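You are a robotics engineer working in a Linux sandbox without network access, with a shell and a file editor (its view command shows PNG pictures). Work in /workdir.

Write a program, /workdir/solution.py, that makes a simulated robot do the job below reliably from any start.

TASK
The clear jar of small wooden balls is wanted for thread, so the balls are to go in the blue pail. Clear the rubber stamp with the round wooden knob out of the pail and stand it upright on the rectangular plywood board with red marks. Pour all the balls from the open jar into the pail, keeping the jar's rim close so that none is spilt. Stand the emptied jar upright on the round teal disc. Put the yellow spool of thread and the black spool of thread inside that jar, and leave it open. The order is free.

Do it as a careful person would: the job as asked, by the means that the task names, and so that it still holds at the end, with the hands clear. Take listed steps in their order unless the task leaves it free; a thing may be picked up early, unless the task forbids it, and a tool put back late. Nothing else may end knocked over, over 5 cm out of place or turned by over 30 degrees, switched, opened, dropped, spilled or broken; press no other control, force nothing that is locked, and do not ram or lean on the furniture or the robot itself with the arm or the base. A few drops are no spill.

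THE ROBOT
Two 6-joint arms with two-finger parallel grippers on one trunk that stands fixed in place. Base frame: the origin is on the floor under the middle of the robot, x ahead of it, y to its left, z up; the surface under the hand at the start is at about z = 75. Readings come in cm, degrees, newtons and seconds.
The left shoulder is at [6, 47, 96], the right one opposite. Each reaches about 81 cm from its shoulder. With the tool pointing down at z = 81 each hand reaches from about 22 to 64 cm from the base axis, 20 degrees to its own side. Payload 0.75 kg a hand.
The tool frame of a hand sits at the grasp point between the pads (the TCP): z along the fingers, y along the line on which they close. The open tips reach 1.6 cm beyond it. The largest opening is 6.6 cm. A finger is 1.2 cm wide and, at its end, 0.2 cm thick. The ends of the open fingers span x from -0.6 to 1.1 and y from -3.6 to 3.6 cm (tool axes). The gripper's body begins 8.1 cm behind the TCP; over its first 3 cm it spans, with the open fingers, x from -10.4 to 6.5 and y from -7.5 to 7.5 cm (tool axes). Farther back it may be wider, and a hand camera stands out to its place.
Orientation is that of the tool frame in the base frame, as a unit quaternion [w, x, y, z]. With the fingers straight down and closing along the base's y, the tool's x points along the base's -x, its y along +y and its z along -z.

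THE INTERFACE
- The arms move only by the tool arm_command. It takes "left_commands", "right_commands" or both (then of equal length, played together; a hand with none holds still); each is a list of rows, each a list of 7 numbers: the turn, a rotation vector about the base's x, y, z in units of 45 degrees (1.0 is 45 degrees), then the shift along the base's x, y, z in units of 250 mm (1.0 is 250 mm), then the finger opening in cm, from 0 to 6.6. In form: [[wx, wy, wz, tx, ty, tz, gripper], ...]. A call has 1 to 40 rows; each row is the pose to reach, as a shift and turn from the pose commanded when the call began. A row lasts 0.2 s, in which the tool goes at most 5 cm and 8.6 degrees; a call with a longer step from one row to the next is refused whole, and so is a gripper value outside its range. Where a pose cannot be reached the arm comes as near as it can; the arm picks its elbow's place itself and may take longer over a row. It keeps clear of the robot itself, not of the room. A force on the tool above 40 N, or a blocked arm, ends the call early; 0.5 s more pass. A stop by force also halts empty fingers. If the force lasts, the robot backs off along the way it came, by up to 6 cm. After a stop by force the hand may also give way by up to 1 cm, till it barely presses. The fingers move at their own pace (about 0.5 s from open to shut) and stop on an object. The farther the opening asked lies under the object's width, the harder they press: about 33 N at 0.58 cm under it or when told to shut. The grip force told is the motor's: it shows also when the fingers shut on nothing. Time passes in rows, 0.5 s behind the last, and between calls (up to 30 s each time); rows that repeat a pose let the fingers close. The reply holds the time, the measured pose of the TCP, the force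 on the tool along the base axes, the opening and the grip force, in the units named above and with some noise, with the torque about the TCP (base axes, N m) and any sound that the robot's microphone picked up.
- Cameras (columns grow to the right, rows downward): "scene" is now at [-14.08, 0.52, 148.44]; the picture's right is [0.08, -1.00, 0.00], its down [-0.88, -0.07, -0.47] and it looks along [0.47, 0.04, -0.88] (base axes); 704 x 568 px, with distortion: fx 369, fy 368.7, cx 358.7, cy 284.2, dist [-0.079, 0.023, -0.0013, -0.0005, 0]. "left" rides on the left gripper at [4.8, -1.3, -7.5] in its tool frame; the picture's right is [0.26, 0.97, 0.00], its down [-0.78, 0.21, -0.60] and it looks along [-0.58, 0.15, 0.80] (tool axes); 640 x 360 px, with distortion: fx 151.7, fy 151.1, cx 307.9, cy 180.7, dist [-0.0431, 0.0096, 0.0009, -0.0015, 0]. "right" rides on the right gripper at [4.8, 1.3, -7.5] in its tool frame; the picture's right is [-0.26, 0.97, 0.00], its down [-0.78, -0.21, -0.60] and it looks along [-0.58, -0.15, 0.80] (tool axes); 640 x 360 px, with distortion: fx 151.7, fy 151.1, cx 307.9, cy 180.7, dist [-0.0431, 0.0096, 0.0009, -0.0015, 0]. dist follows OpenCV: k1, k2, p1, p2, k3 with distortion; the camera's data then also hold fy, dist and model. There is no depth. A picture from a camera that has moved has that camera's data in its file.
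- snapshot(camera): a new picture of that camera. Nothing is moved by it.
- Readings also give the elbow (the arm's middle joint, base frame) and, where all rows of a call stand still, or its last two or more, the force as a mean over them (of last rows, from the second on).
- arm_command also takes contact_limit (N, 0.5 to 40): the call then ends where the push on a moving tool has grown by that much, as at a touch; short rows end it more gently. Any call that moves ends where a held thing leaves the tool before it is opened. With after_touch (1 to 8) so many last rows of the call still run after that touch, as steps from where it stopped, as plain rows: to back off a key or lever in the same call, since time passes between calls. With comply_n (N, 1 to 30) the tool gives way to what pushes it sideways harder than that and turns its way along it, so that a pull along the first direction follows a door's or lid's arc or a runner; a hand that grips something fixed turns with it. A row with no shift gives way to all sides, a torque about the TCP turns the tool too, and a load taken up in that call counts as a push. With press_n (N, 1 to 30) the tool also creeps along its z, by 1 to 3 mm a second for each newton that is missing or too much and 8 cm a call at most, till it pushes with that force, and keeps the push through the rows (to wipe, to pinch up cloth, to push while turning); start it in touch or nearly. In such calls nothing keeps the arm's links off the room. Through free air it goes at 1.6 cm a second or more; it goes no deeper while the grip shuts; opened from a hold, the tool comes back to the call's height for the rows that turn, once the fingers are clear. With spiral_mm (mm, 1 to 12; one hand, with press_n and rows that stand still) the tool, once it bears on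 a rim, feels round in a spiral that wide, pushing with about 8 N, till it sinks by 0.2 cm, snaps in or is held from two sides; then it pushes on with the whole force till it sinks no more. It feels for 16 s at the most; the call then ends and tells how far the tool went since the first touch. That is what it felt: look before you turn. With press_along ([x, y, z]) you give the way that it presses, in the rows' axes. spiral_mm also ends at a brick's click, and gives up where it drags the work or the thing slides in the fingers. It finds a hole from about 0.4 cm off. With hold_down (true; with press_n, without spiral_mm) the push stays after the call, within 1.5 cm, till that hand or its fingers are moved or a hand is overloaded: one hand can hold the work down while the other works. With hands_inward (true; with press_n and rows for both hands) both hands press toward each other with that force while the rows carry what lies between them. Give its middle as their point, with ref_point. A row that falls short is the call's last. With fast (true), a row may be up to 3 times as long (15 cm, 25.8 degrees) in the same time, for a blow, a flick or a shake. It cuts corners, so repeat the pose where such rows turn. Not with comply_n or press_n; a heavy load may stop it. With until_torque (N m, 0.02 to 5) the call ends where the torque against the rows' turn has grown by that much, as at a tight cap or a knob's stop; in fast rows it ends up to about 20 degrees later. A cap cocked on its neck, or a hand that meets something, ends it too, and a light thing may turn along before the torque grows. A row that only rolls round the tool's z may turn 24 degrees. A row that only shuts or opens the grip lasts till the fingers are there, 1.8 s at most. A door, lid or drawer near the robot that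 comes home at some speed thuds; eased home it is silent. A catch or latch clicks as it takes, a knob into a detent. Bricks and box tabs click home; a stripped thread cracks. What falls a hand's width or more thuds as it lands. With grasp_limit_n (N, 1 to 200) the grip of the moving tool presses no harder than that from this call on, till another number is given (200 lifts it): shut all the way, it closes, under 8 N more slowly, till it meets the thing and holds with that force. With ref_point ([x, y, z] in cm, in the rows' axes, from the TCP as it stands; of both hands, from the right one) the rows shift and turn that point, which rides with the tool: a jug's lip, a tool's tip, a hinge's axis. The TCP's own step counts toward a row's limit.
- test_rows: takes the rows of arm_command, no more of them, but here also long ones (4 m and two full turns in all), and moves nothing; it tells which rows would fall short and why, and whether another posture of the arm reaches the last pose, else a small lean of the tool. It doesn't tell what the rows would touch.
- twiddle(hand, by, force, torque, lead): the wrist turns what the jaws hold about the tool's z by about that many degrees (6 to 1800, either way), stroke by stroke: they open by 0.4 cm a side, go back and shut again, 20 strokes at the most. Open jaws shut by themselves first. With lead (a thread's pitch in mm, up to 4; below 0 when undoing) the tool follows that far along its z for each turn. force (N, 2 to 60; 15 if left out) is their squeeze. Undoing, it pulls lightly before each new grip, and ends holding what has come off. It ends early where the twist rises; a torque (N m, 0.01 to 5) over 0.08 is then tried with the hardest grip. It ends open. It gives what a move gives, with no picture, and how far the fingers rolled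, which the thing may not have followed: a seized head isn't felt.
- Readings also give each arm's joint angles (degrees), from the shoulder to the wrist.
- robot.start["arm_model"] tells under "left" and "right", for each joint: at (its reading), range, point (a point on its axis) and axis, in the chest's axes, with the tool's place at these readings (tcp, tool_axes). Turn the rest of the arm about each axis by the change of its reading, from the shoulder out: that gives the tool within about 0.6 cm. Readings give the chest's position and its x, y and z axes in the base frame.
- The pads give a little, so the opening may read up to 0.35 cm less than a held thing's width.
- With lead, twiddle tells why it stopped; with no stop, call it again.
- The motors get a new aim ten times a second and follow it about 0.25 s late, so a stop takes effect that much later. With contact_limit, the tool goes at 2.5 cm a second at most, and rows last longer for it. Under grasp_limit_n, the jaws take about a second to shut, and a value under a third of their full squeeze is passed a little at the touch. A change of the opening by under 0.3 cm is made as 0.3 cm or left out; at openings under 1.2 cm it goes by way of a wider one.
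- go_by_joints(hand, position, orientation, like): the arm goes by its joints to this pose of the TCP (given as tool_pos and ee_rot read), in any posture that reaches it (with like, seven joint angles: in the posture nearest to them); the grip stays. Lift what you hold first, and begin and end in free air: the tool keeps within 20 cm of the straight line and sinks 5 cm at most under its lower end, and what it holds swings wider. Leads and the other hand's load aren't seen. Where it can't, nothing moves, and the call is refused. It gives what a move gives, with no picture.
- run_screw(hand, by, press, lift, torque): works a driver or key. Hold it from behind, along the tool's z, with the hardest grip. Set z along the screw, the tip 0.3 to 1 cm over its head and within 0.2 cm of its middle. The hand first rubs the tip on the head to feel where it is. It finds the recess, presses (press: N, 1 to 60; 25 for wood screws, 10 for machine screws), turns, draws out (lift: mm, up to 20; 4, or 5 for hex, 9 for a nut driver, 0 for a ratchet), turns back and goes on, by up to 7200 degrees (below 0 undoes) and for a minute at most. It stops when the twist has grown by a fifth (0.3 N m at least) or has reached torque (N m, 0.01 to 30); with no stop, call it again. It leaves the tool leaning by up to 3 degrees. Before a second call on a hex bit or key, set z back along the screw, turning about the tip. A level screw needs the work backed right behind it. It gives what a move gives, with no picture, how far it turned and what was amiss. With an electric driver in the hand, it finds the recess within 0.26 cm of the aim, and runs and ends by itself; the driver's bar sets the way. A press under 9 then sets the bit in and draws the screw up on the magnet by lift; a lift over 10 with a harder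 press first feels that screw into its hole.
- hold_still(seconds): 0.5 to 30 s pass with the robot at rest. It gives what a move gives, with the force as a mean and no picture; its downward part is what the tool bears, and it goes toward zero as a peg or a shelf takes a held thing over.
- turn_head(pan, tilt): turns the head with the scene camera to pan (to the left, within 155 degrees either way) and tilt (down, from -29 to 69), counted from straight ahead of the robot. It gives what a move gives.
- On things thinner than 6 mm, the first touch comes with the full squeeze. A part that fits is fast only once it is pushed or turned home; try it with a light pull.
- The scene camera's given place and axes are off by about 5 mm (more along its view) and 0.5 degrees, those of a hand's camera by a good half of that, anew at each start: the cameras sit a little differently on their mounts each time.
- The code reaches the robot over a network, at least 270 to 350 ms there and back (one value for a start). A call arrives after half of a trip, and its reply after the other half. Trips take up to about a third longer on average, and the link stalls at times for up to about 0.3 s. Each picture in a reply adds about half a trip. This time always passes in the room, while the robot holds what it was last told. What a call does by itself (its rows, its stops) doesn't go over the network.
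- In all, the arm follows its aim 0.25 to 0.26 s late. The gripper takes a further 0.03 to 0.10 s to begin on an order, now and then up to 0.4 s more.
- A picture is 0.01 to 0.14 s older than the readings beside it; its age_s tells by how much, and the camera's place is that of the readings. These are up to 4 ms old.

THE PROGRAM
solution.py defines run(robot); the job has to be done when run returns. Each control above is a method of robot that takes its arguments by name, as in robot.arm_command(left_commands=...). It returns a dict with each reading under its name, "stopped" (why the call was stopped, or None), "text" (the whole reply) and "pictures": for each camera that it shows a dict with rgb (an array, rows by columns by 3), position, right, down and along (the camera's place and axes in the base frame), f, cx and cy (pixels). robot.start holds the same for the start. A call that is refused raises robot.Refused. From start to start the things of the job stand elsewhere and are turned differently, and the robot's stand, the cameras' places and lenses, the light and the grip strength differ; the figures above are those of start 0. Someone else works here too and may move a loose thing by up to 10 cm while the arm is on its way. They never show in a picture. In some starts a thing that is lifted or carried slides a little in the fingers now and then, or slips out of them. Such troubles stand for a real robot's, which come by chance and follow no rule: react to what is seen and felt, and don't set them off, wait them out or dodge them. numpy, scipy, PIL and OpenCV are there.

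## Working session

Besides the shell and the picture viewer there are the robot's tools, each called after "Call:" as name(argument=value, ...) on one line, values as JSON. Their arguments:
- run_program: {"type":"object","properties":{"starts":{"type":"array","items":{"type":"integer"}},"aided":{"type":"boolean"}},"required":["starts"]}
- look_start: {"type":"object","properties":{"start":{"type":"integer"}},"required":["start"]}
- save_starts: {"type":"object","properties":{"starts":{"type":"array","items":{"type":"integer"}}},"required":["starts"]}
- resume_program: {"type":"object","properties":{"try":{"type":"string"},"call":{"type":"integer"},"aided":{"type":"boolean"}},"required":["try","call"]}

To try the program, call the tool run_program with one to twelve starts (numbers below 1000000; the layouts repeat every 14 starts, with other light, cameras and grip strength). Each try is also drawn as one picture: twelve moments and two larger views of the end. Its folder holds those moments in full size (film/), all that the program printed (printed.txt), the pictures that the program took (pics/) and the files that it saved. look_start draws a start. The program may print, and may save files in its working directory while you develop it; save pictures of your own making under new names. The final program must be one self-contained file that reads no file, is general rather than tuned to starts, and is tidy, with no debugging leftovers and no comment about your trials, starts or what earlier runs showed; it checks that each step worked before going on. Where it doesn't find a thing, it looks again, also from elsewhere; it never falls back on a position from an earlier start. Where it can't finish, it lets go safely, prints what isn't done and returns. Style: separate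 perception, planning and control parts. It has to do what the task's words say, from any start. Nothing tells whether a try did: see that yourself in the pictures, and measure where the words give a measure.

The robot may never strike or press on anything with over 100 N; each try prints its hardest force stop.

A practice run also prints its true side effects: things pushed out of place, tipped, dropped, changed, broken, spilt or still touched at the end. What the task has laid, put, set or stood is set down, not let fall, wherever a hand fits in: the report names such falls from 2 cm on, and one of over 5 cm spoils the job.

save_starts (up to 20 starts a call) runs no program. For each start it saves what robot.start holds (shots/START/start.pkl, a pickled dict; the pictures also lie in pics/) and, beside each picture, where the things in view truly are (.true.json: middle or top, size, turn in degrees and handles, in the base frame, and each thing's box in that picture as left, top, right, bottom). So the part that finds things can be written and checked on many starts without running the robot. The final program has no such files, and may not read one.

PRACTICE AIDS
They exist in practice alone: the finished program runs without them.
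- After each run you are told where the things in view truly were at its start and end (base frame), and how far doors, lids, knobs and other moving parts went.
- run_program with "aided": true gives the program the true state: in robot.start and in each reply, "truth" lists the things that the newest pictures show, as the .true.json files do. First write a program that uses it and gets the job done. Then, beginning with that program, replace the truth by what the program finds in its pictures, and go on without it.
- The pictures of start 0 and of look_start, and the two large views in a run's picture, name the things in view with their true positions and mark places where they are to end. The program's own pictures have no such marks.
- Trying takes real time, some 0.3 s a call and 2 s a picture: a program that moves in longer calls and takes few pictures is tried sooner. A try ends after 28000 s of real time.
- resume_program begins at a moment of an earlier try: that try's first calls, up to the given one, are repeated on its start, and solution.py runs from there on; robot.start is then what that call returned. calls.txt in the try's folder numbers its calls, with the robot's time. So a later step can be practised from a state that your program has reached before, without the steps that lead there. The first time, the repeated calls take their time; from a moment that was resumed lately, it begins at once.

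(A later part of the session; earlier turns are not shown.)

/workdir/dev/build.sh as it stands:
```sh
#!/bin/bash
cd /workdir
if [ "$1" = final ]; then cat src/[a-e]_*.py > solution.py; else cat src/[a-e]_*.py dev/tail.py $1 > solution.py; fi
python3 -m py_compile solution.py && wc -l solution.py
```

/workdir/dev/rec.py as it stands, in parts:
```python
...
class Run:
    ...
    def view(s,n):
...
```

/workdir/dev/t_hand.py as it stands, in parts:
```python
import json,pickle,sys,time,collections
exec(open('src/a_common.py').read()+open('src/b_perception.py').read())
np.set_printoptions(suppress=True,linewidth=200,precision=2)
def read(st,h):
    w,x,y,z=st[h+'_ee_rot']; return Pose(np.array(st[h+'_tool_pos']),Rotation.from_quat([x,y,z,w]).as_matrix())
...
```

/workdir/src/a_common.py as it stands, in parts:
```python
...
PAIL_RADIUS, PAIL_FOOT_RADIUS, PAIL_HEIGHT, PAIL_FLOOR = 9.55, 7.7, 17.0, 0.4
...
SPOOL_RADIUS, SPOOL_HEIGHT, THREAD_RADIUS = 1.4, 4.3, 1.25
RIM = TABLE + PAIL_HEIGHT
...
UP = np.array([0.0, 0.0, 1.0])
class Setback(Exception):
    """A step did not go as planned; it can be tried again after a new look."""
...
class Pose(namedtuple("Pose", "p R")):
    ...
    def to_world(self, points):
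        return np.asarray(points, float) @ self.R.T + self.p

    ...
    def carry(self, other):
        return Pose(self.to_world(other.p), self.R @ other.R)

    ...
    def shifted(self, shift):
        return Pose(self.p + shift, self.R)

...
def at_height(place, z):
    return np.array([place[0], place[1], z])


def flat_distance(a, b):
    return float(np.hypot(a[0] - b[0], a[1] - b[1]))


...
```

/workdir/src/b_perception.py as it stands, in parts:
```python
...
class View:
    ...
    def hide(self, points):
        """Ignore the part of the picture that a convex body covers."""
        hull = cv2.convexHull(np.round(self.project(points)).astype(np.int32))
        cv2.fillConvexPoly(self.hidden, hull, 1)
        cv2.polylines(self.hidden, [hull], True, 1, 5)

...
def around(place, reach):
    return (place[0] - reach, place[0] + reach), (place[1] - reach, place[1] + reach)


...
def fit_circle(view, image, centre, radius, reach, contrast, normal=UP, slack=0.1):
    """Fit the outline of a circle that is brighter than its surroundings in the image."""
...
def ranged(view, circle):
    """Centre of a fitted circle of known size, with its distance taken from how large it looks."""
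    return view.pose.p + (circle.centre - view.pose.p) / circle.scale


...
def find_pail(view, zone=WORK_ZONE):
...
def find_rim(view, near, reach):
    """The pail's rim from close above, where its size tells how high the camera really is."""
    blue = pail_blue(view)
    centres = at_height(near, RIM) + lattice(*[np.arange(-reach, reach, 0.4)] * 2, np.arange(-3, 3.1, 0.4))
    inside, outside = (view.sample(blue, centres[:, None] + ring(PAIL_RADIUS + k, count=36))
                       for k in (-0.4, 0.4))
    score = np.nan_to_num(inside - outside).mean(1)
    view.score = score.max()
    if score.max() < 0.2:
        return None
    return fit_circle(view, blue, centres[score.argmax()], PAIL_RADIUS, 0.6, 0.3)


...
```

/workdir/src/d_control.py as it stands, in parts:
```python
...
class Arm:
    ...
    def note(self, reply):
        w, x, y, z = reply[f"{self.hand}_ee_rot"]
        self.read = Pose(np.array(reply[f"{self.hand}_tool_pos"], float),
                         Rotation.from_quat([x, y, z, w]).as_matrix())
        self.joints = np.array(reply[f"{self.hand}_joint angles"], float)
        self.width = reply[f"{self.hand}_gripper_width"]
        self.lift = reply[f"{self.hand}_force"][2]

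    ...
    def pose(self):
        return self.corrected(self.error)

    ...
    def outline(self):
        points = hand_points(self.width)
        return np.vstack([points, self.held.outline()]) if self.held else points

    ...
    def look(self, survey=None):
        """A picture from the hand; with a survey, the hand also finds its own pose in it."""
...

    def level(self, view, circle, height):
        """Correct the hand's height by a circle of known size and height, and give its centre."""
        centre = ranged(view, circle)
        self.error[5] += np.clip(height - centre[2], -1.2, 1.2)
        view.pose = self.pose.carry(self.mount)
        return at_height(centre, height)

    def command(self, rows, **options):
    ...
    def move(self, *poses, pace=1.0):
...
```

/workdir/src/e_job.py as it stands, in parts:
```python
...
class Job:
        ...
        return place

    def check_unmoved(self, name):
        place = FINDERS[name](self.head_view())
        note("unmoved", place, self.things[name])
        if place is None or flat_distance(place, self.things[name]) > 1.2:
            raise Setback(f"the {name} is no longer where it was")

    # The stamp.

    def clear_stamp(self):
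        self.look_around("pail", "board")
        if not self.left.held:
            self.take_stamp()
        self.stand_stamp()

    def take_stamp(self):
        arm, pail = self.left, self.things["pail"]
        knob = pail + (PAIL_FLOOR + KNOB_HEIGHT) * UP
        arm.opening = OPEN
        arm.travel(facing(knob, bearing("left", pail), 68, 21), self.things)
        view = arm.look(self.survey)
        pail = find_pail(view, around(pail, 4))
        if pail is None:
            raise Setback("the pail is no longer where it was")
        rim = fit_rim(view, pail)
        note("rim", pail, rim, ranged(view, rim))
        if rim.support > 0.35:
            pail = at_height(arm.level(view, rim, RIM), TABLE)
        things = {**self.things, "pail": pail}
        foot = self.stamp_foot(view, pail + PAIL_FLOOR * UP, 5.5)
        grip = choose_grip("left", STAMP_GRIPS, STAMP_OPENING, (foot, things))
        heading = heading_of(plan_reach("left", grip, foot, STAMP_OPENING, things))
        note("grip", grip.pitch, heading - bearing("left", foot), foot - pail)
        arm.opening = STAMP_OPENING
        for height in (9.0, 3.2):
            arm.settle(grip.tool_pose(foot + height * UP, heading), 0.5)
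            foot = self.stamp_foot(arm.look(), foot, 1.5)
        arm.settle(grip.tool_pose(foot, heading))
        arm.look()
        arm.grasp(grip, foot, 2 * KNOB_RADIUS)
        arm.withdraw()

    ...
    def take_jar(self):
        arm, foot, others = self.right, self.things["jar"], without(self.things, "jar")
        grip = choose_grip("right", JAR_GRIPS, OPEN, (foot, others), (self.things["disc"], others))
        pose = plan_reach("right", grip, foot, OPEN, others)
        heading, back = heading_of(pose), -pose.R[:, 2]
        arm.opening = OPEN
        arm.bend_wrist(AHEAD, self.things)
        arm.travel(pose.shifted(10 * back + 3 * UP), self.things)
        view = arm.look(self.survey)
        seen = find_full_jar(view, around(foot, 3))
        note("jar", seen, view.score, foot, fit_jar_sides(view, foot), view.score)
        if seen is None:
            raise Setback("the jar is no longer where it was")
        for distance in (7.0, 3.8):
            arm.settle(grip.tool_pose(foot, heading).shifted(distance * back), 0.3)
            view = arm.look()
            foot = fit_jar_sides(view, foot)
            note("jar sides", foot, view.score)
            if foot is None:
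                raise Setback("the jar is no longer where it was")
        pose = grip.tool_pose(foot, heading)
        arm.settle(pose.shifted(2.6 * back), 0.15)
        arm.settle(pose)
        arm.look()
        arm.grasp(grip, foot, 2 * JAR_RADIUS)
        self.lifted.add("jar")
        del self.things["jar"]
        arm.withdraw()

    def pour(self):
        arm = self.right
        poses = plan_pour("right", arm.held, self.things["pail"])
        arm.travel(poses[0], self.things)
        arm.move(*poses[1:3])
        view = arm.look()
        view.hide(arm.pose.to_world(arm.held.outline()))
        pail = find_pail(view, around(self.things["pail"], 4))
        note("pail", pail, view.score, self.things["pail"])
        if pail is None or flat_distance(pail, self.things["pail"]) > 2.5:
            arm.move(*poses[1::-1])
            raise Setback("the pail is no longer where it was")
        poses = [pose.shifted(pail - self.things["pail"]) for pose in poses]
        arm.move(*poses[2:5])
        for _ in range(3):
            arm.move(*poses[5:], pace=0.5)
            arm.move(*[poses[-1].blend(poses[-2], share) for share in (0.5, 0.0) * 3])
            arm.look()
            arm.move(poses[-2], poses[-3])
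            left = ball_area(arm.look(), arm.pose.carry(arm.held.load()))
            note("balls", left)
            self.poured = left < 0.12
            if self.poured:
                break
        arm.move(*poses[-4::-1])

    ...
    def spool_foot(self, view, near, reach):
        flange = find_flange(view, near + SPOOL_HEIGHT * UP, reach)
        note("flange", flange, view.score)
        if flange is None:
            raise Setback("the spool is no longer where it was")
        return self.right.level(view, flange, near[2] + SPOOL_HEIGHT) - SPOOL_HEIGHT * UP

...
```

View /tmp/m.png

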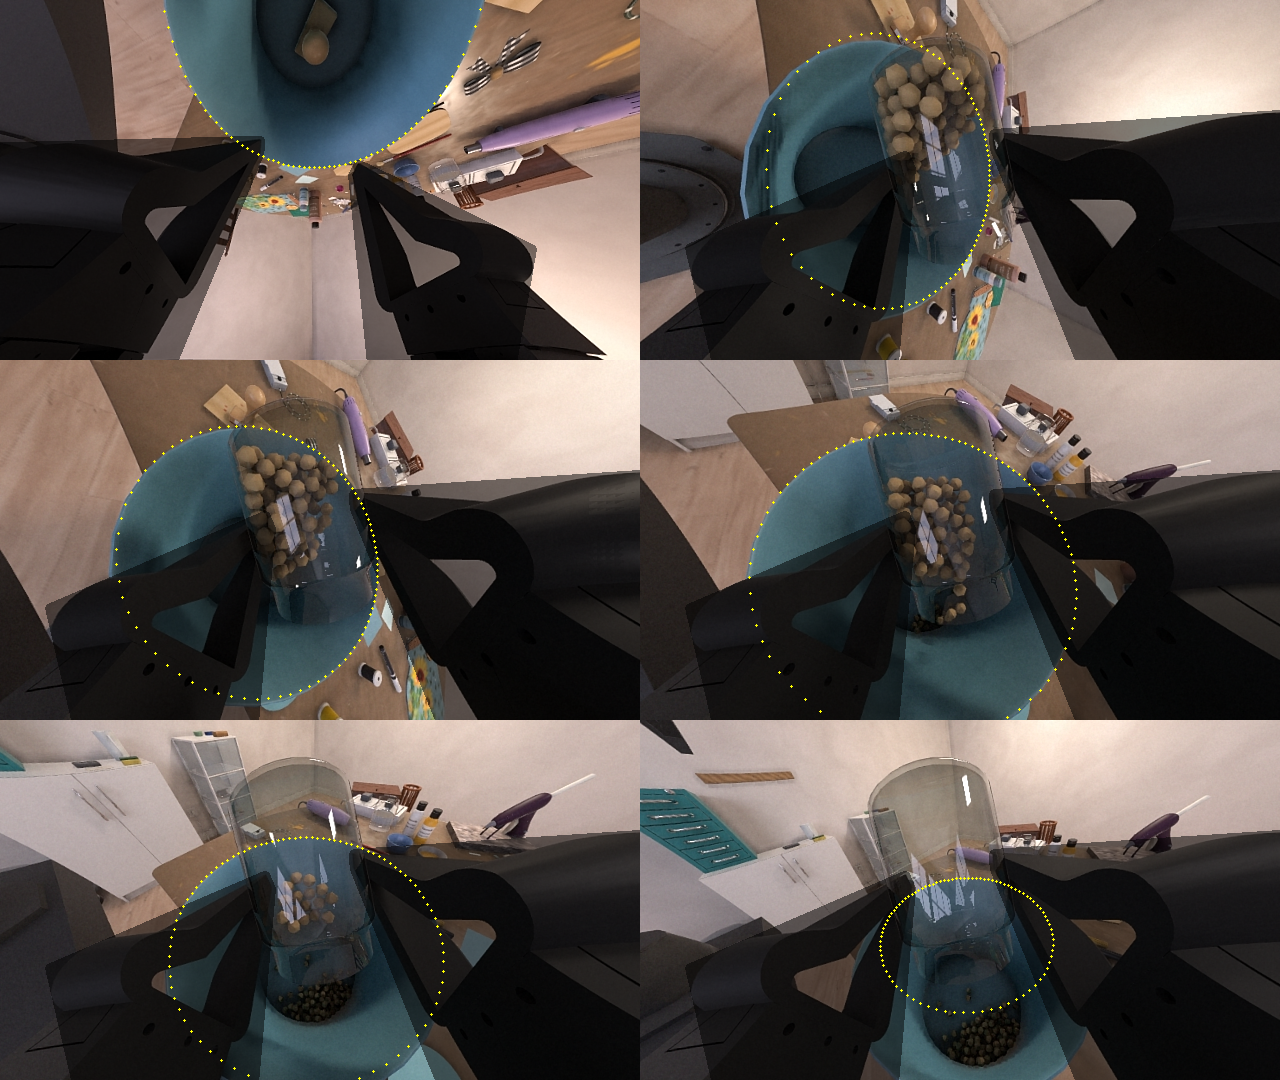

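```bash
cd /workdir && python3 - <<'E'
s=open('src/b_perception.py').read()
s=s.replace('''    if score.max() < 0.2:
        return None
    return fit_circle(view, blue, centres[score.argmax()], PAIL_RADIUS, 0.6, 0.3)
''','''    if score.max() < 0.3:
        return None
    return ranged(view, fit_circle(view, blue, centres[score.argmax()], PAIL_RADIUS, 0.6, 0.3))
''')
s=s.replace('''"""The pail's rim from close above, where its size tells how high the camera really is."""''','''"""Centre of the pail's rim from close above, where its size tells how far away it is."""''')
open('src/b_perception.py','w').write(s)
s=open('src/d_control.py').read()
s=s.replace('''    def level(self, view, circle, height):
        """Correct the hand's height by a circle of known size and height, and give its centre."""
        centre = ranged(view, circle)
        self.error[5] += np.clip(height - centre[2], -1.2, 1.2)
        view.pose = self.pose.carry(self.mount)
        return at_height(centre, height)
''','''    def level(self, view, point, height):
        """Correct the hand's height by a point that it sees and whose true height is known."""
        self.error[5] += np.clip(height - point[2], -1.6, 1.6)
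        view.pose = self.pose.carry(self.mount)
        return at_height(point, height)
''')
open('src/d_control.py','w').write(s)
s=open('src/e_job.py').read()
old=s[s.index("        pail = find_pail(view, around(pail, 4))"):s.index('        things = {**self.things, "pail": pail}')]
s=s.replace(old,"        pail = self.pail_under(arm, view)\n")
s=s.replace('''    # The stamp.
''','''    def pail_under(self, arm, view):
        """The pail's foot as the hand above it sees it."""
        rim = find_rim(view, self.things["pail"], 4.0)
        note("rim", rim, view.score, self.things["pail"])
        if rim is None or flat_distance(rim, self.things["pail"]) > 3.0:
            raise Setback("the pail is no longer where it was")
        return arm.level(view, rim, RIM) - PAIL_HEIGHT * UP

    # The stamp.
''')
old=s[s.index("        view = arm.look()\n        view.hide(arm.pose.to_world(arm.held.outline()))"):s.index("        poses = [pose.shifted(pail - self.things")]
s=s.replace(old,'''        try:
            pail = self.pail_under(arm, arm.look())
        except Setback:
            arm.move(*poses[1::-1])
            raise
''')
s=s.replace("        arm.move(*poses[2:5])\n","        arm.move(*poses[2:5])\n        v = arm.look(); note('rim2', find_rim(v, pail, 4.0), v.score)\n")
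s=s.replace("self.right.level(view, flange, near[2] + SPOOL_HEIGHT)","self.right.level(view, ranged(view, flange), near[2] + SPOOL_HEIGHT)")
open('src/e_job.py','w').write(s)
E
grep -n "fit_rim" src/*.py; dev/build.sh
```

```text
1317 solution.py
```

Call:
run_program(starts=[1,3,4,5])

```text
start 1: the program ran to its end; ended at 129 s after 68 calls; force stops 0; side effects: bead jar is still touched; picture: runs/008_start1/film.png
truly, at the start (base frame, cm): price stamp middle [41.7, 8.9, 79.3], turned 4.0 degrees; plywood offcut middle [43.2, 33.9, 75.3], turned 38.0 degrees; craft ball jar middle [54.5, -20.1, 79.0], turned -83.0 degrees; slop pail middle [41.7, 8.9, 83.5], turned 4.0 degrees; teal wooden round middle [45.5, -8.3, 75.2], turned -1.0 degrees; thread spool middle [37.4, -8.0, 77.1], turned -150.0 degrees; thread spool middle [41.5, -21.0, 77.1], turned 27.0 degrees
truly, at the end (base frame, cm): price stamp middle [43.5, 33.5, 79.5], turned 32.0 degrees; plywood offcut middle [43.2, 33.9, 75.3], turned 38.0 degrees; craft ball jar middle [43.5, -48.3, 105.4], turned -113.0 degrees; slop pail middle [41.7, 8.9, 83.5], turned 4.0 degrees; teal wooden round middle [45.5, -8.3, 75.2], turned -1.0 degrees; thread spool middle [37.4, -8.0, 77.1], turned -150.0 degrees; thread spool middle [41.5, -21.0, 77.1], turned 27.0 degrees; craft ball jar lid middle [45.0, -28.0, 75.6], turned -90.0 degrees; white marker cap middle [63.2, -31.3, 75.8], turned 2.0 degrees; white paint marker middle [63.0, -25.9, 75.7], turned 2.0 degrees
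truly, parts that move: battery box lid turns from 0 (shut) to 150 (open) degrees: -0 at the start, -0 to -0 on the way, -0 at the end; decoupage glue bottle flip lid turns from 0 (shut) to 165 (open) degrees: -0 at the start, -0 to -0 on the way, -0 at the end
 -> [43.85 10.59 99.54] F[ 6. 12. -1.] w5.44
Setback: the pail is no longer where it was.
#53 t86 attempt/retreat/withdraw r 3 rows d[0. 0. 5.] g0.0 -> [ 43.91  10.68 102.23] F[-1. -2. -9.] w5.45
#54 t91 look_around/park/travel r 19 rows d[ -0.01 -58.16  -0.49] g0.0 -> [ 43.96 -47.79 106.12] F[1. 2. 9.] w5.4
#55 empty_jar/look_around/head_view snapshot scene
   . things {'pail': array([41.96,  9.53, 75.  ]), 'board': array([43.85, 34.8 , 75.6 ]), 'disc': array([45.55, -7.42, 75.5 ]), 'yellow': array([37.32, -7.17, 75.  ]), 'black': array([ 41.44, -20.11,  75.  ]), 'stamp': array([43.7, 34.8, 75.6])}
#56 t97 empty_jar/pour/travel r 20 rows d[-0.29 57.86 -5.55] g0.0 -> [ 43.79  10.13 100.18] F[3. 4. 5.] w5.4
#57 t100 attempt/empty_jar/pour r 14 rows d[-4.04  1.48 -2.89] g0.0 -> [39.33 11.32 96.41] F[ -8. -20.   0.] w5.4
#58 empty_jar/pour/look snapshot right
   . rim None 0.28381357 [41.96  9.53 75.  ]
#59 t104 attempt/empty_jar/pour r 14 rows d[ 4.38 -1.15  4.13] g0.0 -> [43.91 10.65 99.85] F[ 5. 12. -0.] w5.4
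Setback: the pail is no longer where it was.
#60 t109 look_around/park/travel r 19 rows d[ -0.01 -58.13   1.89] g0.0 -> [ 44.1  -47.72 102.88] F[10.  1. -3.] w5.37
#61 empty_jar/look_around/head_view snapshot scene
   . things {'pail': array([41.92,  9.53, 75.  ]), 'board': array([43.85, 34.95, 75.6 ]), 'disc': array([45.56, -7.42, 75.5 ]), 'yellow': array([37.32, -7.17, 75.  ]), 'black': array([ 41.44, -20.11,  75.  ]), 'stamp': array([43.7, 34.8, 75.6])}
#62 t115 empty_jar/pour/travel r 19 rows d[-0.47 57.79 -2.31] g0.0 -> [ 43.31   9.97 100.4 ] F[ -4. -10.   5.] w5.37
#63 t118 attempt/empty_jar/pour r 14 rows d[-3.61  1.64 -3.11] g0.0 -> [39.68 11.54 97.07] F[ -8. -21.   0.] w5.37
#64 empty_jar/pour/look snapshot right
   . rim None 0.24212933 [41.92  9.53 75.  ]
#65 t122 attempt/empty_jar/pour r 14 rows d[ 3.98 -1.35  3.45] g0.0 -> [43.79 10.66 99.46] F[ 6. 13. -2.] w5.37
Setback: the pail is no longer where it was.
#66 t124 attempt/retreat/withdraw r 3 rows d[0. 0. 5.] g0.0 -> [ 43.84  10.6  102.23] F[ -1.   0. -10.] w5.37
#67 t128 look_around/park/travel r 19 rows d[  0.06 -58.08  -0.49] g0.0 -> [ 44.1  -47.74 106.2 ] F[2. 2. 8.] w5.37
#68 look_around/head_view snapshot scene
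   . things {'pail': array([41.92,  9.54, 75.  ]), 'board': array([43.85, 34.95, 75.6 ]), 'disc': array([45.55, -7.42, 75.5 ]), 'yellow': array([37.32, -7.17, 75.  ]), 'black': array([ 41.43, -20.12,  75.  ]), 'stamp': array([43.7, 34.8, 75.6])}
calls 68 real 258 s cpu 7 s

start 3: the program ran to its end; ended at 174 s after 109 calls; force stops 0; side effects: bead jar is still touched; picture: runs/008_start3/film.png
truly, at the start (base frame, cm): price stamp middle [42.0, 2.0, 79.3], turned -90.0 degrees; plywood offcut middle [37.7, 22.4, 75.3], turned 75.0 degrees; craft ball jar middle [46.7, -28.1, 79.0], turned 77.0 degrees; slop pail middle [42.0, 2.0, 83.5], turned -90.0 degrees; teal wooden round middle [46.0, -16.7, 75.2], turned -176.0 degrees; thread spool middle [29.4, -18.0, 77.1], turned 17.0 degrees; thread spool middle [33.5, -32.8, 77.1], turned 171.0 degrees
truly, at the end (base frame, cm): price stamp middle [37.9, 21.8, 79.5], turned -79.0 degrees; plywood offcut middle [37.7, 22.4, 75.3], turned 75.0 degrees; craft ball jar middle [29.8, -47.3, 107.3], turned 80.0 degrees; slop pail middle [42.0, 2.0, 83.5], turned -90.0 degrees; teal wooden round middle [46.0, -16.7, 75.3], turned -176.0 degrees; thread spool middle [28.7, -47.4, 105.7], turned -34.0 degrees; thread spool middle [33.5, -32.8, 77.1], turned 171.0 degrees; craft ball jar lid middle [40.0, -38.0, 75.6], turned -90.0 degrees
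truly, parts that move: battery box lid turns from 0 (shut) to 150 (open) degrees: -0 at the start, -0 to -0 on the way, -0 at the end; fairy light switch slides from 0 (shut) to 6 (open) mm: 0 at the start, 0 to 0 on the way, 0 at the end; decoupage glue bottle flip lid turns from 0 (shut) to 165 (open) degrees: -0 at the start, -0 to -0 on the way, -0 at the end; brown paint bottle flip lid turns from 0 (shut) to 165 (open) degrees: -0 at the start, -0 to -0 on the way, -0 at the end
55 put_in_jar/sink/settle r 1 rows d[ 0.13  0.1  -1.72] g0.0 -> [ 45.9  -16.87  87.61] F[2. 1. 6.] w2.65
#96 t156 put_in_jar/sink/settle r 2 rows d[-0.21 -0.08 -1.89] g0.0 -> [ 45.83 -16.98  85.74] F[4. 3. 6.] w2.65
#97 t157 stow/put_in_jar/sink r 1 rows d[-0.14  0.03 -0.35] g0.0 -> [ 45.75 -16.99  85.34] F[4. 2. 5.] w2.65
#98 t158 stow/put_in_jar/sink r 1 rows d[-0.06  0.04 -0.35] g0.0 -> [ 45.67 -16.94  85.05] F[4. 3. 7.] w2.65
#99 t159 stow/put_in_jar/sink r 1 rows d[ 0.02 -0.01 -0.35] g0.0 -> [ 45.72 -16.99  84.63] F[3. 2. 6.] w2.65
#100 t160 stow/put_in_jar/sink r 1 rows d[-0.03  0.04 -0.11] g0.0 -> [ 45.59 -17.06  84.4 ] F[5. 3. 6.] w2.65
   . stalled False [-0.1  -0.11 -0.12]
#101 stow/put_in_jar/look snapshot right
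#102 t162 put_in_jar/release/set_opening r 2 rows d[0. 0. 0.] g3.1 -> [ 45.54 -17.01  84.38] F[5. 4. 2.] w3.06
#103 stow/put_in_jar/look snapshot right
#104 t164 stow/put_in_jar/withdraw r 3 rows d[0. 0. 5.] g3.1 -> [ 45.14 -17.31  86.96] F[ -1.  -2. -10.] w3.06
#105 t166 put_in_jar/look_into_jar/travel r 5 rows d[5.06 2.04 3.9 ] g6.6 -> [ 50.53 -14.8   92.92] F[-24. -16.  -6.] w3.07
#106 put_in_jar/look_into_jar/look snapshot right
   . located [ 1.14 -1.05 -0.01] [0.47 0.17 0.36] matches 56 
   . mouth None 0.01981426402926445 None [ 45.9  -16.97  75.5 ]
Setback: the jar is no longer where it was.
#107 t169 attempt/retreat/withdraw r 3 rows d[0. 0. 5.] g6.6 -> [ 50.52 -14.8   97.64] F[-25. -17. -10.] w3.07
#108 t174 look_around/park/travel r 21 rows d[-20.99 -32.37  14.  ] g6.6 -> [ 29.59 -47.16 112.21] F[-10.  -0. -12.] w3.09
#109 stow/look_around/head_view snapshot scene
   . things {'pail': array([42.76,  1.67, 75.  ]), 'board': array([38.6, 22.1, 75.6]), 'disc': array([ 46.5, -17. ,  75.5]), 'black': array([ 33.88, -33.28,  75.  ]), 'stamp': array([38.45, 22.25, 75.6 ]), 'jar': array([ 45.9 , -16.97,  75.5 ])}
Traceback (most recent call last):
  File "solution.py", line 1309, in run
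    _run(_Rec(robot))
    ~~~~^^^^^^^^^^^^^
  File "solution.py", line 1265, in run
    job.attempt(job.stow, name)
    ~~~~~~~~~~~^^^^^^^^^^^^^^^^
  File "solution.py", line 1245, in attempt
    task(*arguments)
    ~~~~^^^^^^^^^^^^
  File "solution.py", line 1172, in stow
    self.take_spool(name)
    ~~~~~~~~~~~~~~~^^^^^^
  File "solution.py", line 1176, in take_spool
    arm, foot, others = self.right, self.things[name], without(self.things, name)
                                    ~~~~~~~~~~~^^^^^^
KeyError: 'yellow'
calls 109 real 340 s cpu 9 s

start 4: the program ran to its end; ended at 145 s after 73 calls; force stops 0; side effects: bead jar is still touched; picture: runs/008_start4/film.png
truly, at the start (base frame, cm): price stamp middle [39.2, 17.2, 79.3], turned -85.0 degrees; plywood offcut middle [35.0, 40.4, 75.3], turned 52.0 degrees; craft ball jar middle [48.4, -17.0, 79.0], turned 175.0 degrees; slop pail middle [39.2, 17.2, 83.5], turned -85.0 degrees; teal wooden round middle [43.2, -6.6, 75.2], turned 88.0 degrees; thread spool middle [30.9, -10.1, 77.1], turned -15.0 degrees; thread spool middle [40.8, -18.5, 77.1], turned 53.0 degrees
truly, at the end (base frame, cm): price stamp middle [33.7, 40.3, 79.5], turned -55.0 degrees; plywood offcut middle [35.0, 40.4, 75.3], turned 52.0 degrees; craft ball jar middle [43.5, -46.4, 105.8], turned 66.0 degrees; slop pail middle [39.1, 17.2, 83.5], turned -85.0 degrees; teal wooden round middle [34.5, -3.0, 75.3], turned 88.0 degrees; thread spool middle [30.9, -10.1, 77.1], turned -15.0 degrees; thread spool middle [40.8, -18.5, 77.1], turned 53.0 degrees; craft ball jar lid middle [40.0, -28.0, 75.6], turned -90.0 degrees; white marker cap middle [58.2, -31.3, 75.8], turned 2.0 degrees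; white paint marker middle [58.0, -25.9, 75.7], turned 2.0 degrees; sunflower jar sign middle [69.6, -44.0, 75.6], turned -90.0 degrees; decoupage glue bottle flip lid middle [70.4, -21.0, 84.2], turned to -0.0 degrees (shut 0.0, open 165.0); decoupage glue bottle cap middle [70.5, -21.0, 83.2], turned -82.0 degrees; brown paint bottle flip lid middle [76.2, -20.1, 90.0], turned to -0.0 degrees (shut 0.0, open 165.0)
truly, parts that move: fairy light switch slides from 0 (shut) to 6 (open) mm: 0 at the start, 0 to 0 on the way, 0 at the end; battery box lid turns from 0 (shut) to 150 (open) degrees: -0 at the start, -0 to -0 on the way, -0 at the end; decoupage glue bottle flip lid turns from 0 (shut) to 165 (open) degrees: -0 at the start, -0 to -0 on the way, -0 at the end; brown paint bottle flip lid turns from 0 (shut) to 165 (open) degrees: -0 at the start, -0 to -0 on the way, -0 at the end
  4.23 -67.36  -0.05] g0.0 -> [ 43.96 -47.15 106.07] F[11. -0. -2.] w5.48
#58 empty_jar/look_around/head_view snapshot scene
   . things {'pail': array([39.11, 17.65, 75.  ]), 'board': array([33.85, 40.35, 75.6 ]), 'disc': array([34.42, -3.03, 75.5 ]), 'yellow': array([ 30.72, -10.16,  75.  ]), 'black': array([ 40.69, -18.52,  75.  ]), 'stamp': array([33.8, 40.5, 75.6])}
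#59 t108 empty_jar/pour/travel r 22 rows d[-3.02 66.09 -5.51] g0.0 -> [ 40.86  18.84 100.61] F[1. 2. 3.] w5.48
#60 t111 attempt/empty_jar/pour r 14 rows d[-3.32  1.48 -3.17] g0.0 -> [37.27 20.37 96.87] F[ -6. -23.   1.] w5.44
#61 empty_jar/pour/look snapshot right
   . rim None 0.29995593 [39.11 17.65 75.  ]
#62 t116 attempt/empty_jar/pour r 14 rows d[ 3.64 -1.39  3.61] g0.0 -> [41.03 19.18 97.6 ] F[ 9. 21. -8.] w5.44
Setback: the pail is no longer where it was.
#63 t117 attempt/retreat/withdraw r 3 rows d[0. 0. 5.] g0.0 -> [ 41.15  19.32 101.98] F[-0.  2. -7.] w5.48
#64 t122 look_around/park/travel r 21 rows d[  2.85 -66.32   0.02] g0.0 -> [ 44.11 -47.22 106.08] F[12.  3. -6.] w5.48
#65 empty_jar/look_around/head_view snapshot scene
   . things {'pail': array([39.16, 17.55, 75.  ]), 'board': array([33.85, 40.35, 75.6 ]), 'disc': array([34.42, -3.03, 75.5 ]), 'yellow': array([ 30.72, -10.16,  75.  ]), 'black': array([ 40.69, -18.52,  75.  ]), 'stamp': array([33.8, 40.5, 75.6])}
#66 t129 empty_jar/pour/travel r 22 rows d[-4.38 66.92 -2.76] g0.0 -> [ 39.69  19.49 102.93] F[ -6. -10.   4.] w5.48
#67 t130 empty_jar/pour/travel r 1 rows d[ 0.04  0.21 -2.37] g0.0 -> [ 39.45  19.76 100.63] F[-6. -9.  4.] w5.48
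#68 t134 attempt/empty_jar/pour r 14 rows d[ 2.8  -1.94 -3.19] g0.0 -> [42.51 17.64 97.15] F[-14. -17.   1.] w5.44
#69 empty_jar/pour/look snapshot right
   . rim None 0.14104655 [39.16 17.55 75.  ]
#70 t138 attempt/empty_jar/pour r 14 rows d[-2.8   2.18  3.52] g0.0 -> [39.82 20.13 97.8 ] F[ 12.  18. -11.] w5.44
Setback: the pail is no longer where it was.
#71 t140 attempt/retreat/withdraw r 3 rows d[0. 0. 5.] g0.0 -> [ 39.78  20.3  102.14] F[ 1.  1. -8.] w5.48
#72 t145 look_around/park/travel r 22 rows d[  4.22 -67.3   -0.14] g0.0 -> [ 44.06 -47.24 106.09] F[13.  1. -4.] w5.48
#73 look_around/head_view snapshot scene
   . things {'pail': array([39.09, 17.52, 75.  ]), 'board': array([33.85, 40.35, 75.6 ]), 'disc': array([34.42, -3.03, 75.5 ]), 'yellow': array([ 30.72, -10.16,  75.  ]), 'black': array([ 40.69, -18.52,  75.  ]), 'stamp': array([33.8, 40.5, 75.6])}
calls 73 real 280 s cpu 7 s

start 5: the program ran to its end; ended at 216 s after 146 calls; force stops 0; side effects: none; picture: runs/008_start5/film.png
truly, at the start (base frame, cm): price stamp middle [40.6, 7.9, 79.3], turned 88.0 degrees; plywood offcut middle [46.5, 35.1, 75.3], turned -88.0 degrees; craft ball jar middle [54.6, -21.9, 79.0], turned -44.0 degrees; slop pail middle [40.6, 7.9, 83.5], turned 88.0 degrees; teal wooden round middle [50.9, -10.2, 75.2], turned -27.0 degrees; thread spool middle [39.8, -6.6, 77.1], turned -151.0 degrees; thread spool middle [35.3, -17.9, 77.1], turned 76.0 degrees
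truly, at the end (base frame, cm): price stamp middle [47.2, 35.4, 79.5], turned 121.0 degrees; plywood offcut middle [46.5, 35.1, 75.3], turned -88.0 degrees; craft ball jar middle [49.8, -9.5, 79.5], turned -29.0 degrees; slop pail middle [44.2, 9.0, 83.5], turned 93.0 degrees; teal wooden round middle [50.9, -10.2, 75.3], turned -27.0 degrees; thread spool middle [49.2, -8.8, 78.0], turned -116.0 degrees; thread spool middle [50.0, -9.5, 82.3], turned 72.0 degrees; black marker cap middle [61.8, -1.8, 75.8], turned 3.0 degrees; blue test paper middle [62.9, -11.3, 75.0], its own corners [[58.6, -5.8, 75.0], [59.0, -16.8, 75.0], [67.2, -16.0, 75.0], [66.8, -6.5, 75.0]], 100% lying open; gold marker cap middle [63.6, 0.2, 75.8], turned -3.0 degrees; black paint marker middle [61.5, 3.6, 75.7], turned 3.0 degrees; gold paint marker middle [63.9, 5.6, 75.7], turned -3.0 degrees; white paint marker middle [63.0, -25.9, 75.7], turned 2.0 degrees; pale blue paper middle [71.0, -15.5, 75.0], its own corners [[67.7, -14.0, 75.0], [69.4, -20.2, 75.0], [73.7, -16.5, 75.0], [73.3, -11.3, 75.0]], 100% lying open; craft ball jar lid middle [45.0, -28.0, 75.6], turned -90.0 degrees; bare hexagon tag middle [74.5, -1.5, 75.2], turned -78.0 degrees
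truly, parts that move: battery box lid turns from 0 (shut) to 150 (open) degrees: -0 at the start, -0 to -0 on the way, -0 at the end; decoupage glue bottle flip lid turns from 0 (shut) to 165 (open) degrees: -0 at the start, -0 to -0 on the way, -0 at the end
 F[-12.  -9.   1.] w2.67
#130 t200 stow/put_in_jar/settle r 1 rows d[-0.02 -0.13 -0.59] g0.0 -> [49.98 -9.94 89.7 ] F[-13.  -9.  -1.] w2.67
#131 stow/put_in_jar/look snapshot right
#132 t201 put_in_jar/sink/settle r 2 rows d[-0.05  0.06 -1.87] g0.0 -> [50.09 -9.85 88.1 ] F[3. 3. 4.] w2.67
#133 t203 put_in_jar/sink/settle r 2 rows d[-0.19 -0.1  -1.89] g0.0 -> [ 49.88 -10.05  86.15] F[3. 2. 6.] w2.67
#134 t204 stow/put_in_jar/sink r 1 rows d[ 0.02  0.1  -0.35] g0.0 -> [ 49.84 -10.05  85.79] F[-19. -14.   3.] w2.67
#135 t205 stow/put_in_jar/sink r 1 rows d[ 0.06  0.1  -0.35] g0.0 -> [49.93 -9.98 85.79] F[-17. -12.   6.] w2.67
#136 t206 stow/put_in_jar/sink r 1 rows d[-0.03  0.03 -0.35] g0.0 -> [50.02 -9.9  85.77] F[-9. -7.  7.] w2.67
   . stalled True [0.12 0.05 0.76]
#137 stow/put_in_jar/look snapshot right
#138 t208 put_in_jar/release/set_opening r 2 rows d[0. 0. 0.] g3.2 -> [50.03 -9.95 85.43] F[-2. -2.  8.] w3.2
#139 stow/put_in_jar/look snapshot right
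#140 t209 stow/put_in_jar/withdraw r 3 rows d[0. 0. 5.] g3.2 -> [ 49.79 -10.    88.01] F[-7. -6. -6.] w3.16
#141 t211 put_in_jar/look_into_jar/travel r 4 rows d[4.43 2.44 3.44] g6.6 -> [52.23 -8.42 92.8 ] F[-13.  -9.   0.] w6.56 right hand out of reach, approached as far as the arm can
#142 put_in_jar/look_into_jar/look snapshot right
   . located [-3.06 -2.37  1.23] [ 0.97  0.   -0.06] matches 28 
   . mouth [50.64 -9.89 75.5 ] 0.16645772755146027 Circle(centre=array([50.64, -9.89, 82.5 ]), scale=np.float64(1.0339198809843313), support=np.float64(0.8055555555555556)) [ 50.81 -10.08  75.5 ]
#143 t213 put_in_jar/look_into_jar/travel r 3 rows d[ 1.9   1.07 -1.4 ] g6.6 -> [52.25 -8.44 92.85] F[-10.  -6.   2.] w6.56 right hand out of reach, approached as far as the arm can
#144 put_in_jar/look_into_jar/look snapshot right
   . located [-3.01 -2.35  1.22] [0.94 0.03 0.  ] matches 28 
   . mouth [50.59 -9.85 75.5 ] 0.15686239302158356 Circle(centre=array([50.59, -9.85, 82.5 ]), scale=np.float64(1.031065218618946), support=np.float64(0.8055555555555556)) [50.64 -9.89 75.5 ]
#145 t216 look_around/park/travel r 20 rows d[-23.18 -38.56  19.2 ] g6.6 -> [52.16 -8.56 92.9 ] F[-4. -2. -1.] w6.56 right hand out of reach, approached as far as the arm can
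#146 look_around/head_view snapshot scene
   . things {'pail': array([45.22,  8.69, 75.  ]), 'board': array([47.9, 35.5, 75.6]), 'disc': array([ 51.73, -10.47,  75.5 ]), 'stamp': array([48. , 35.6, 75.6]), 'jar': array([50.59, -9.85, 75.5 ])}
calls 146 real 416 s cpu 16 s
```

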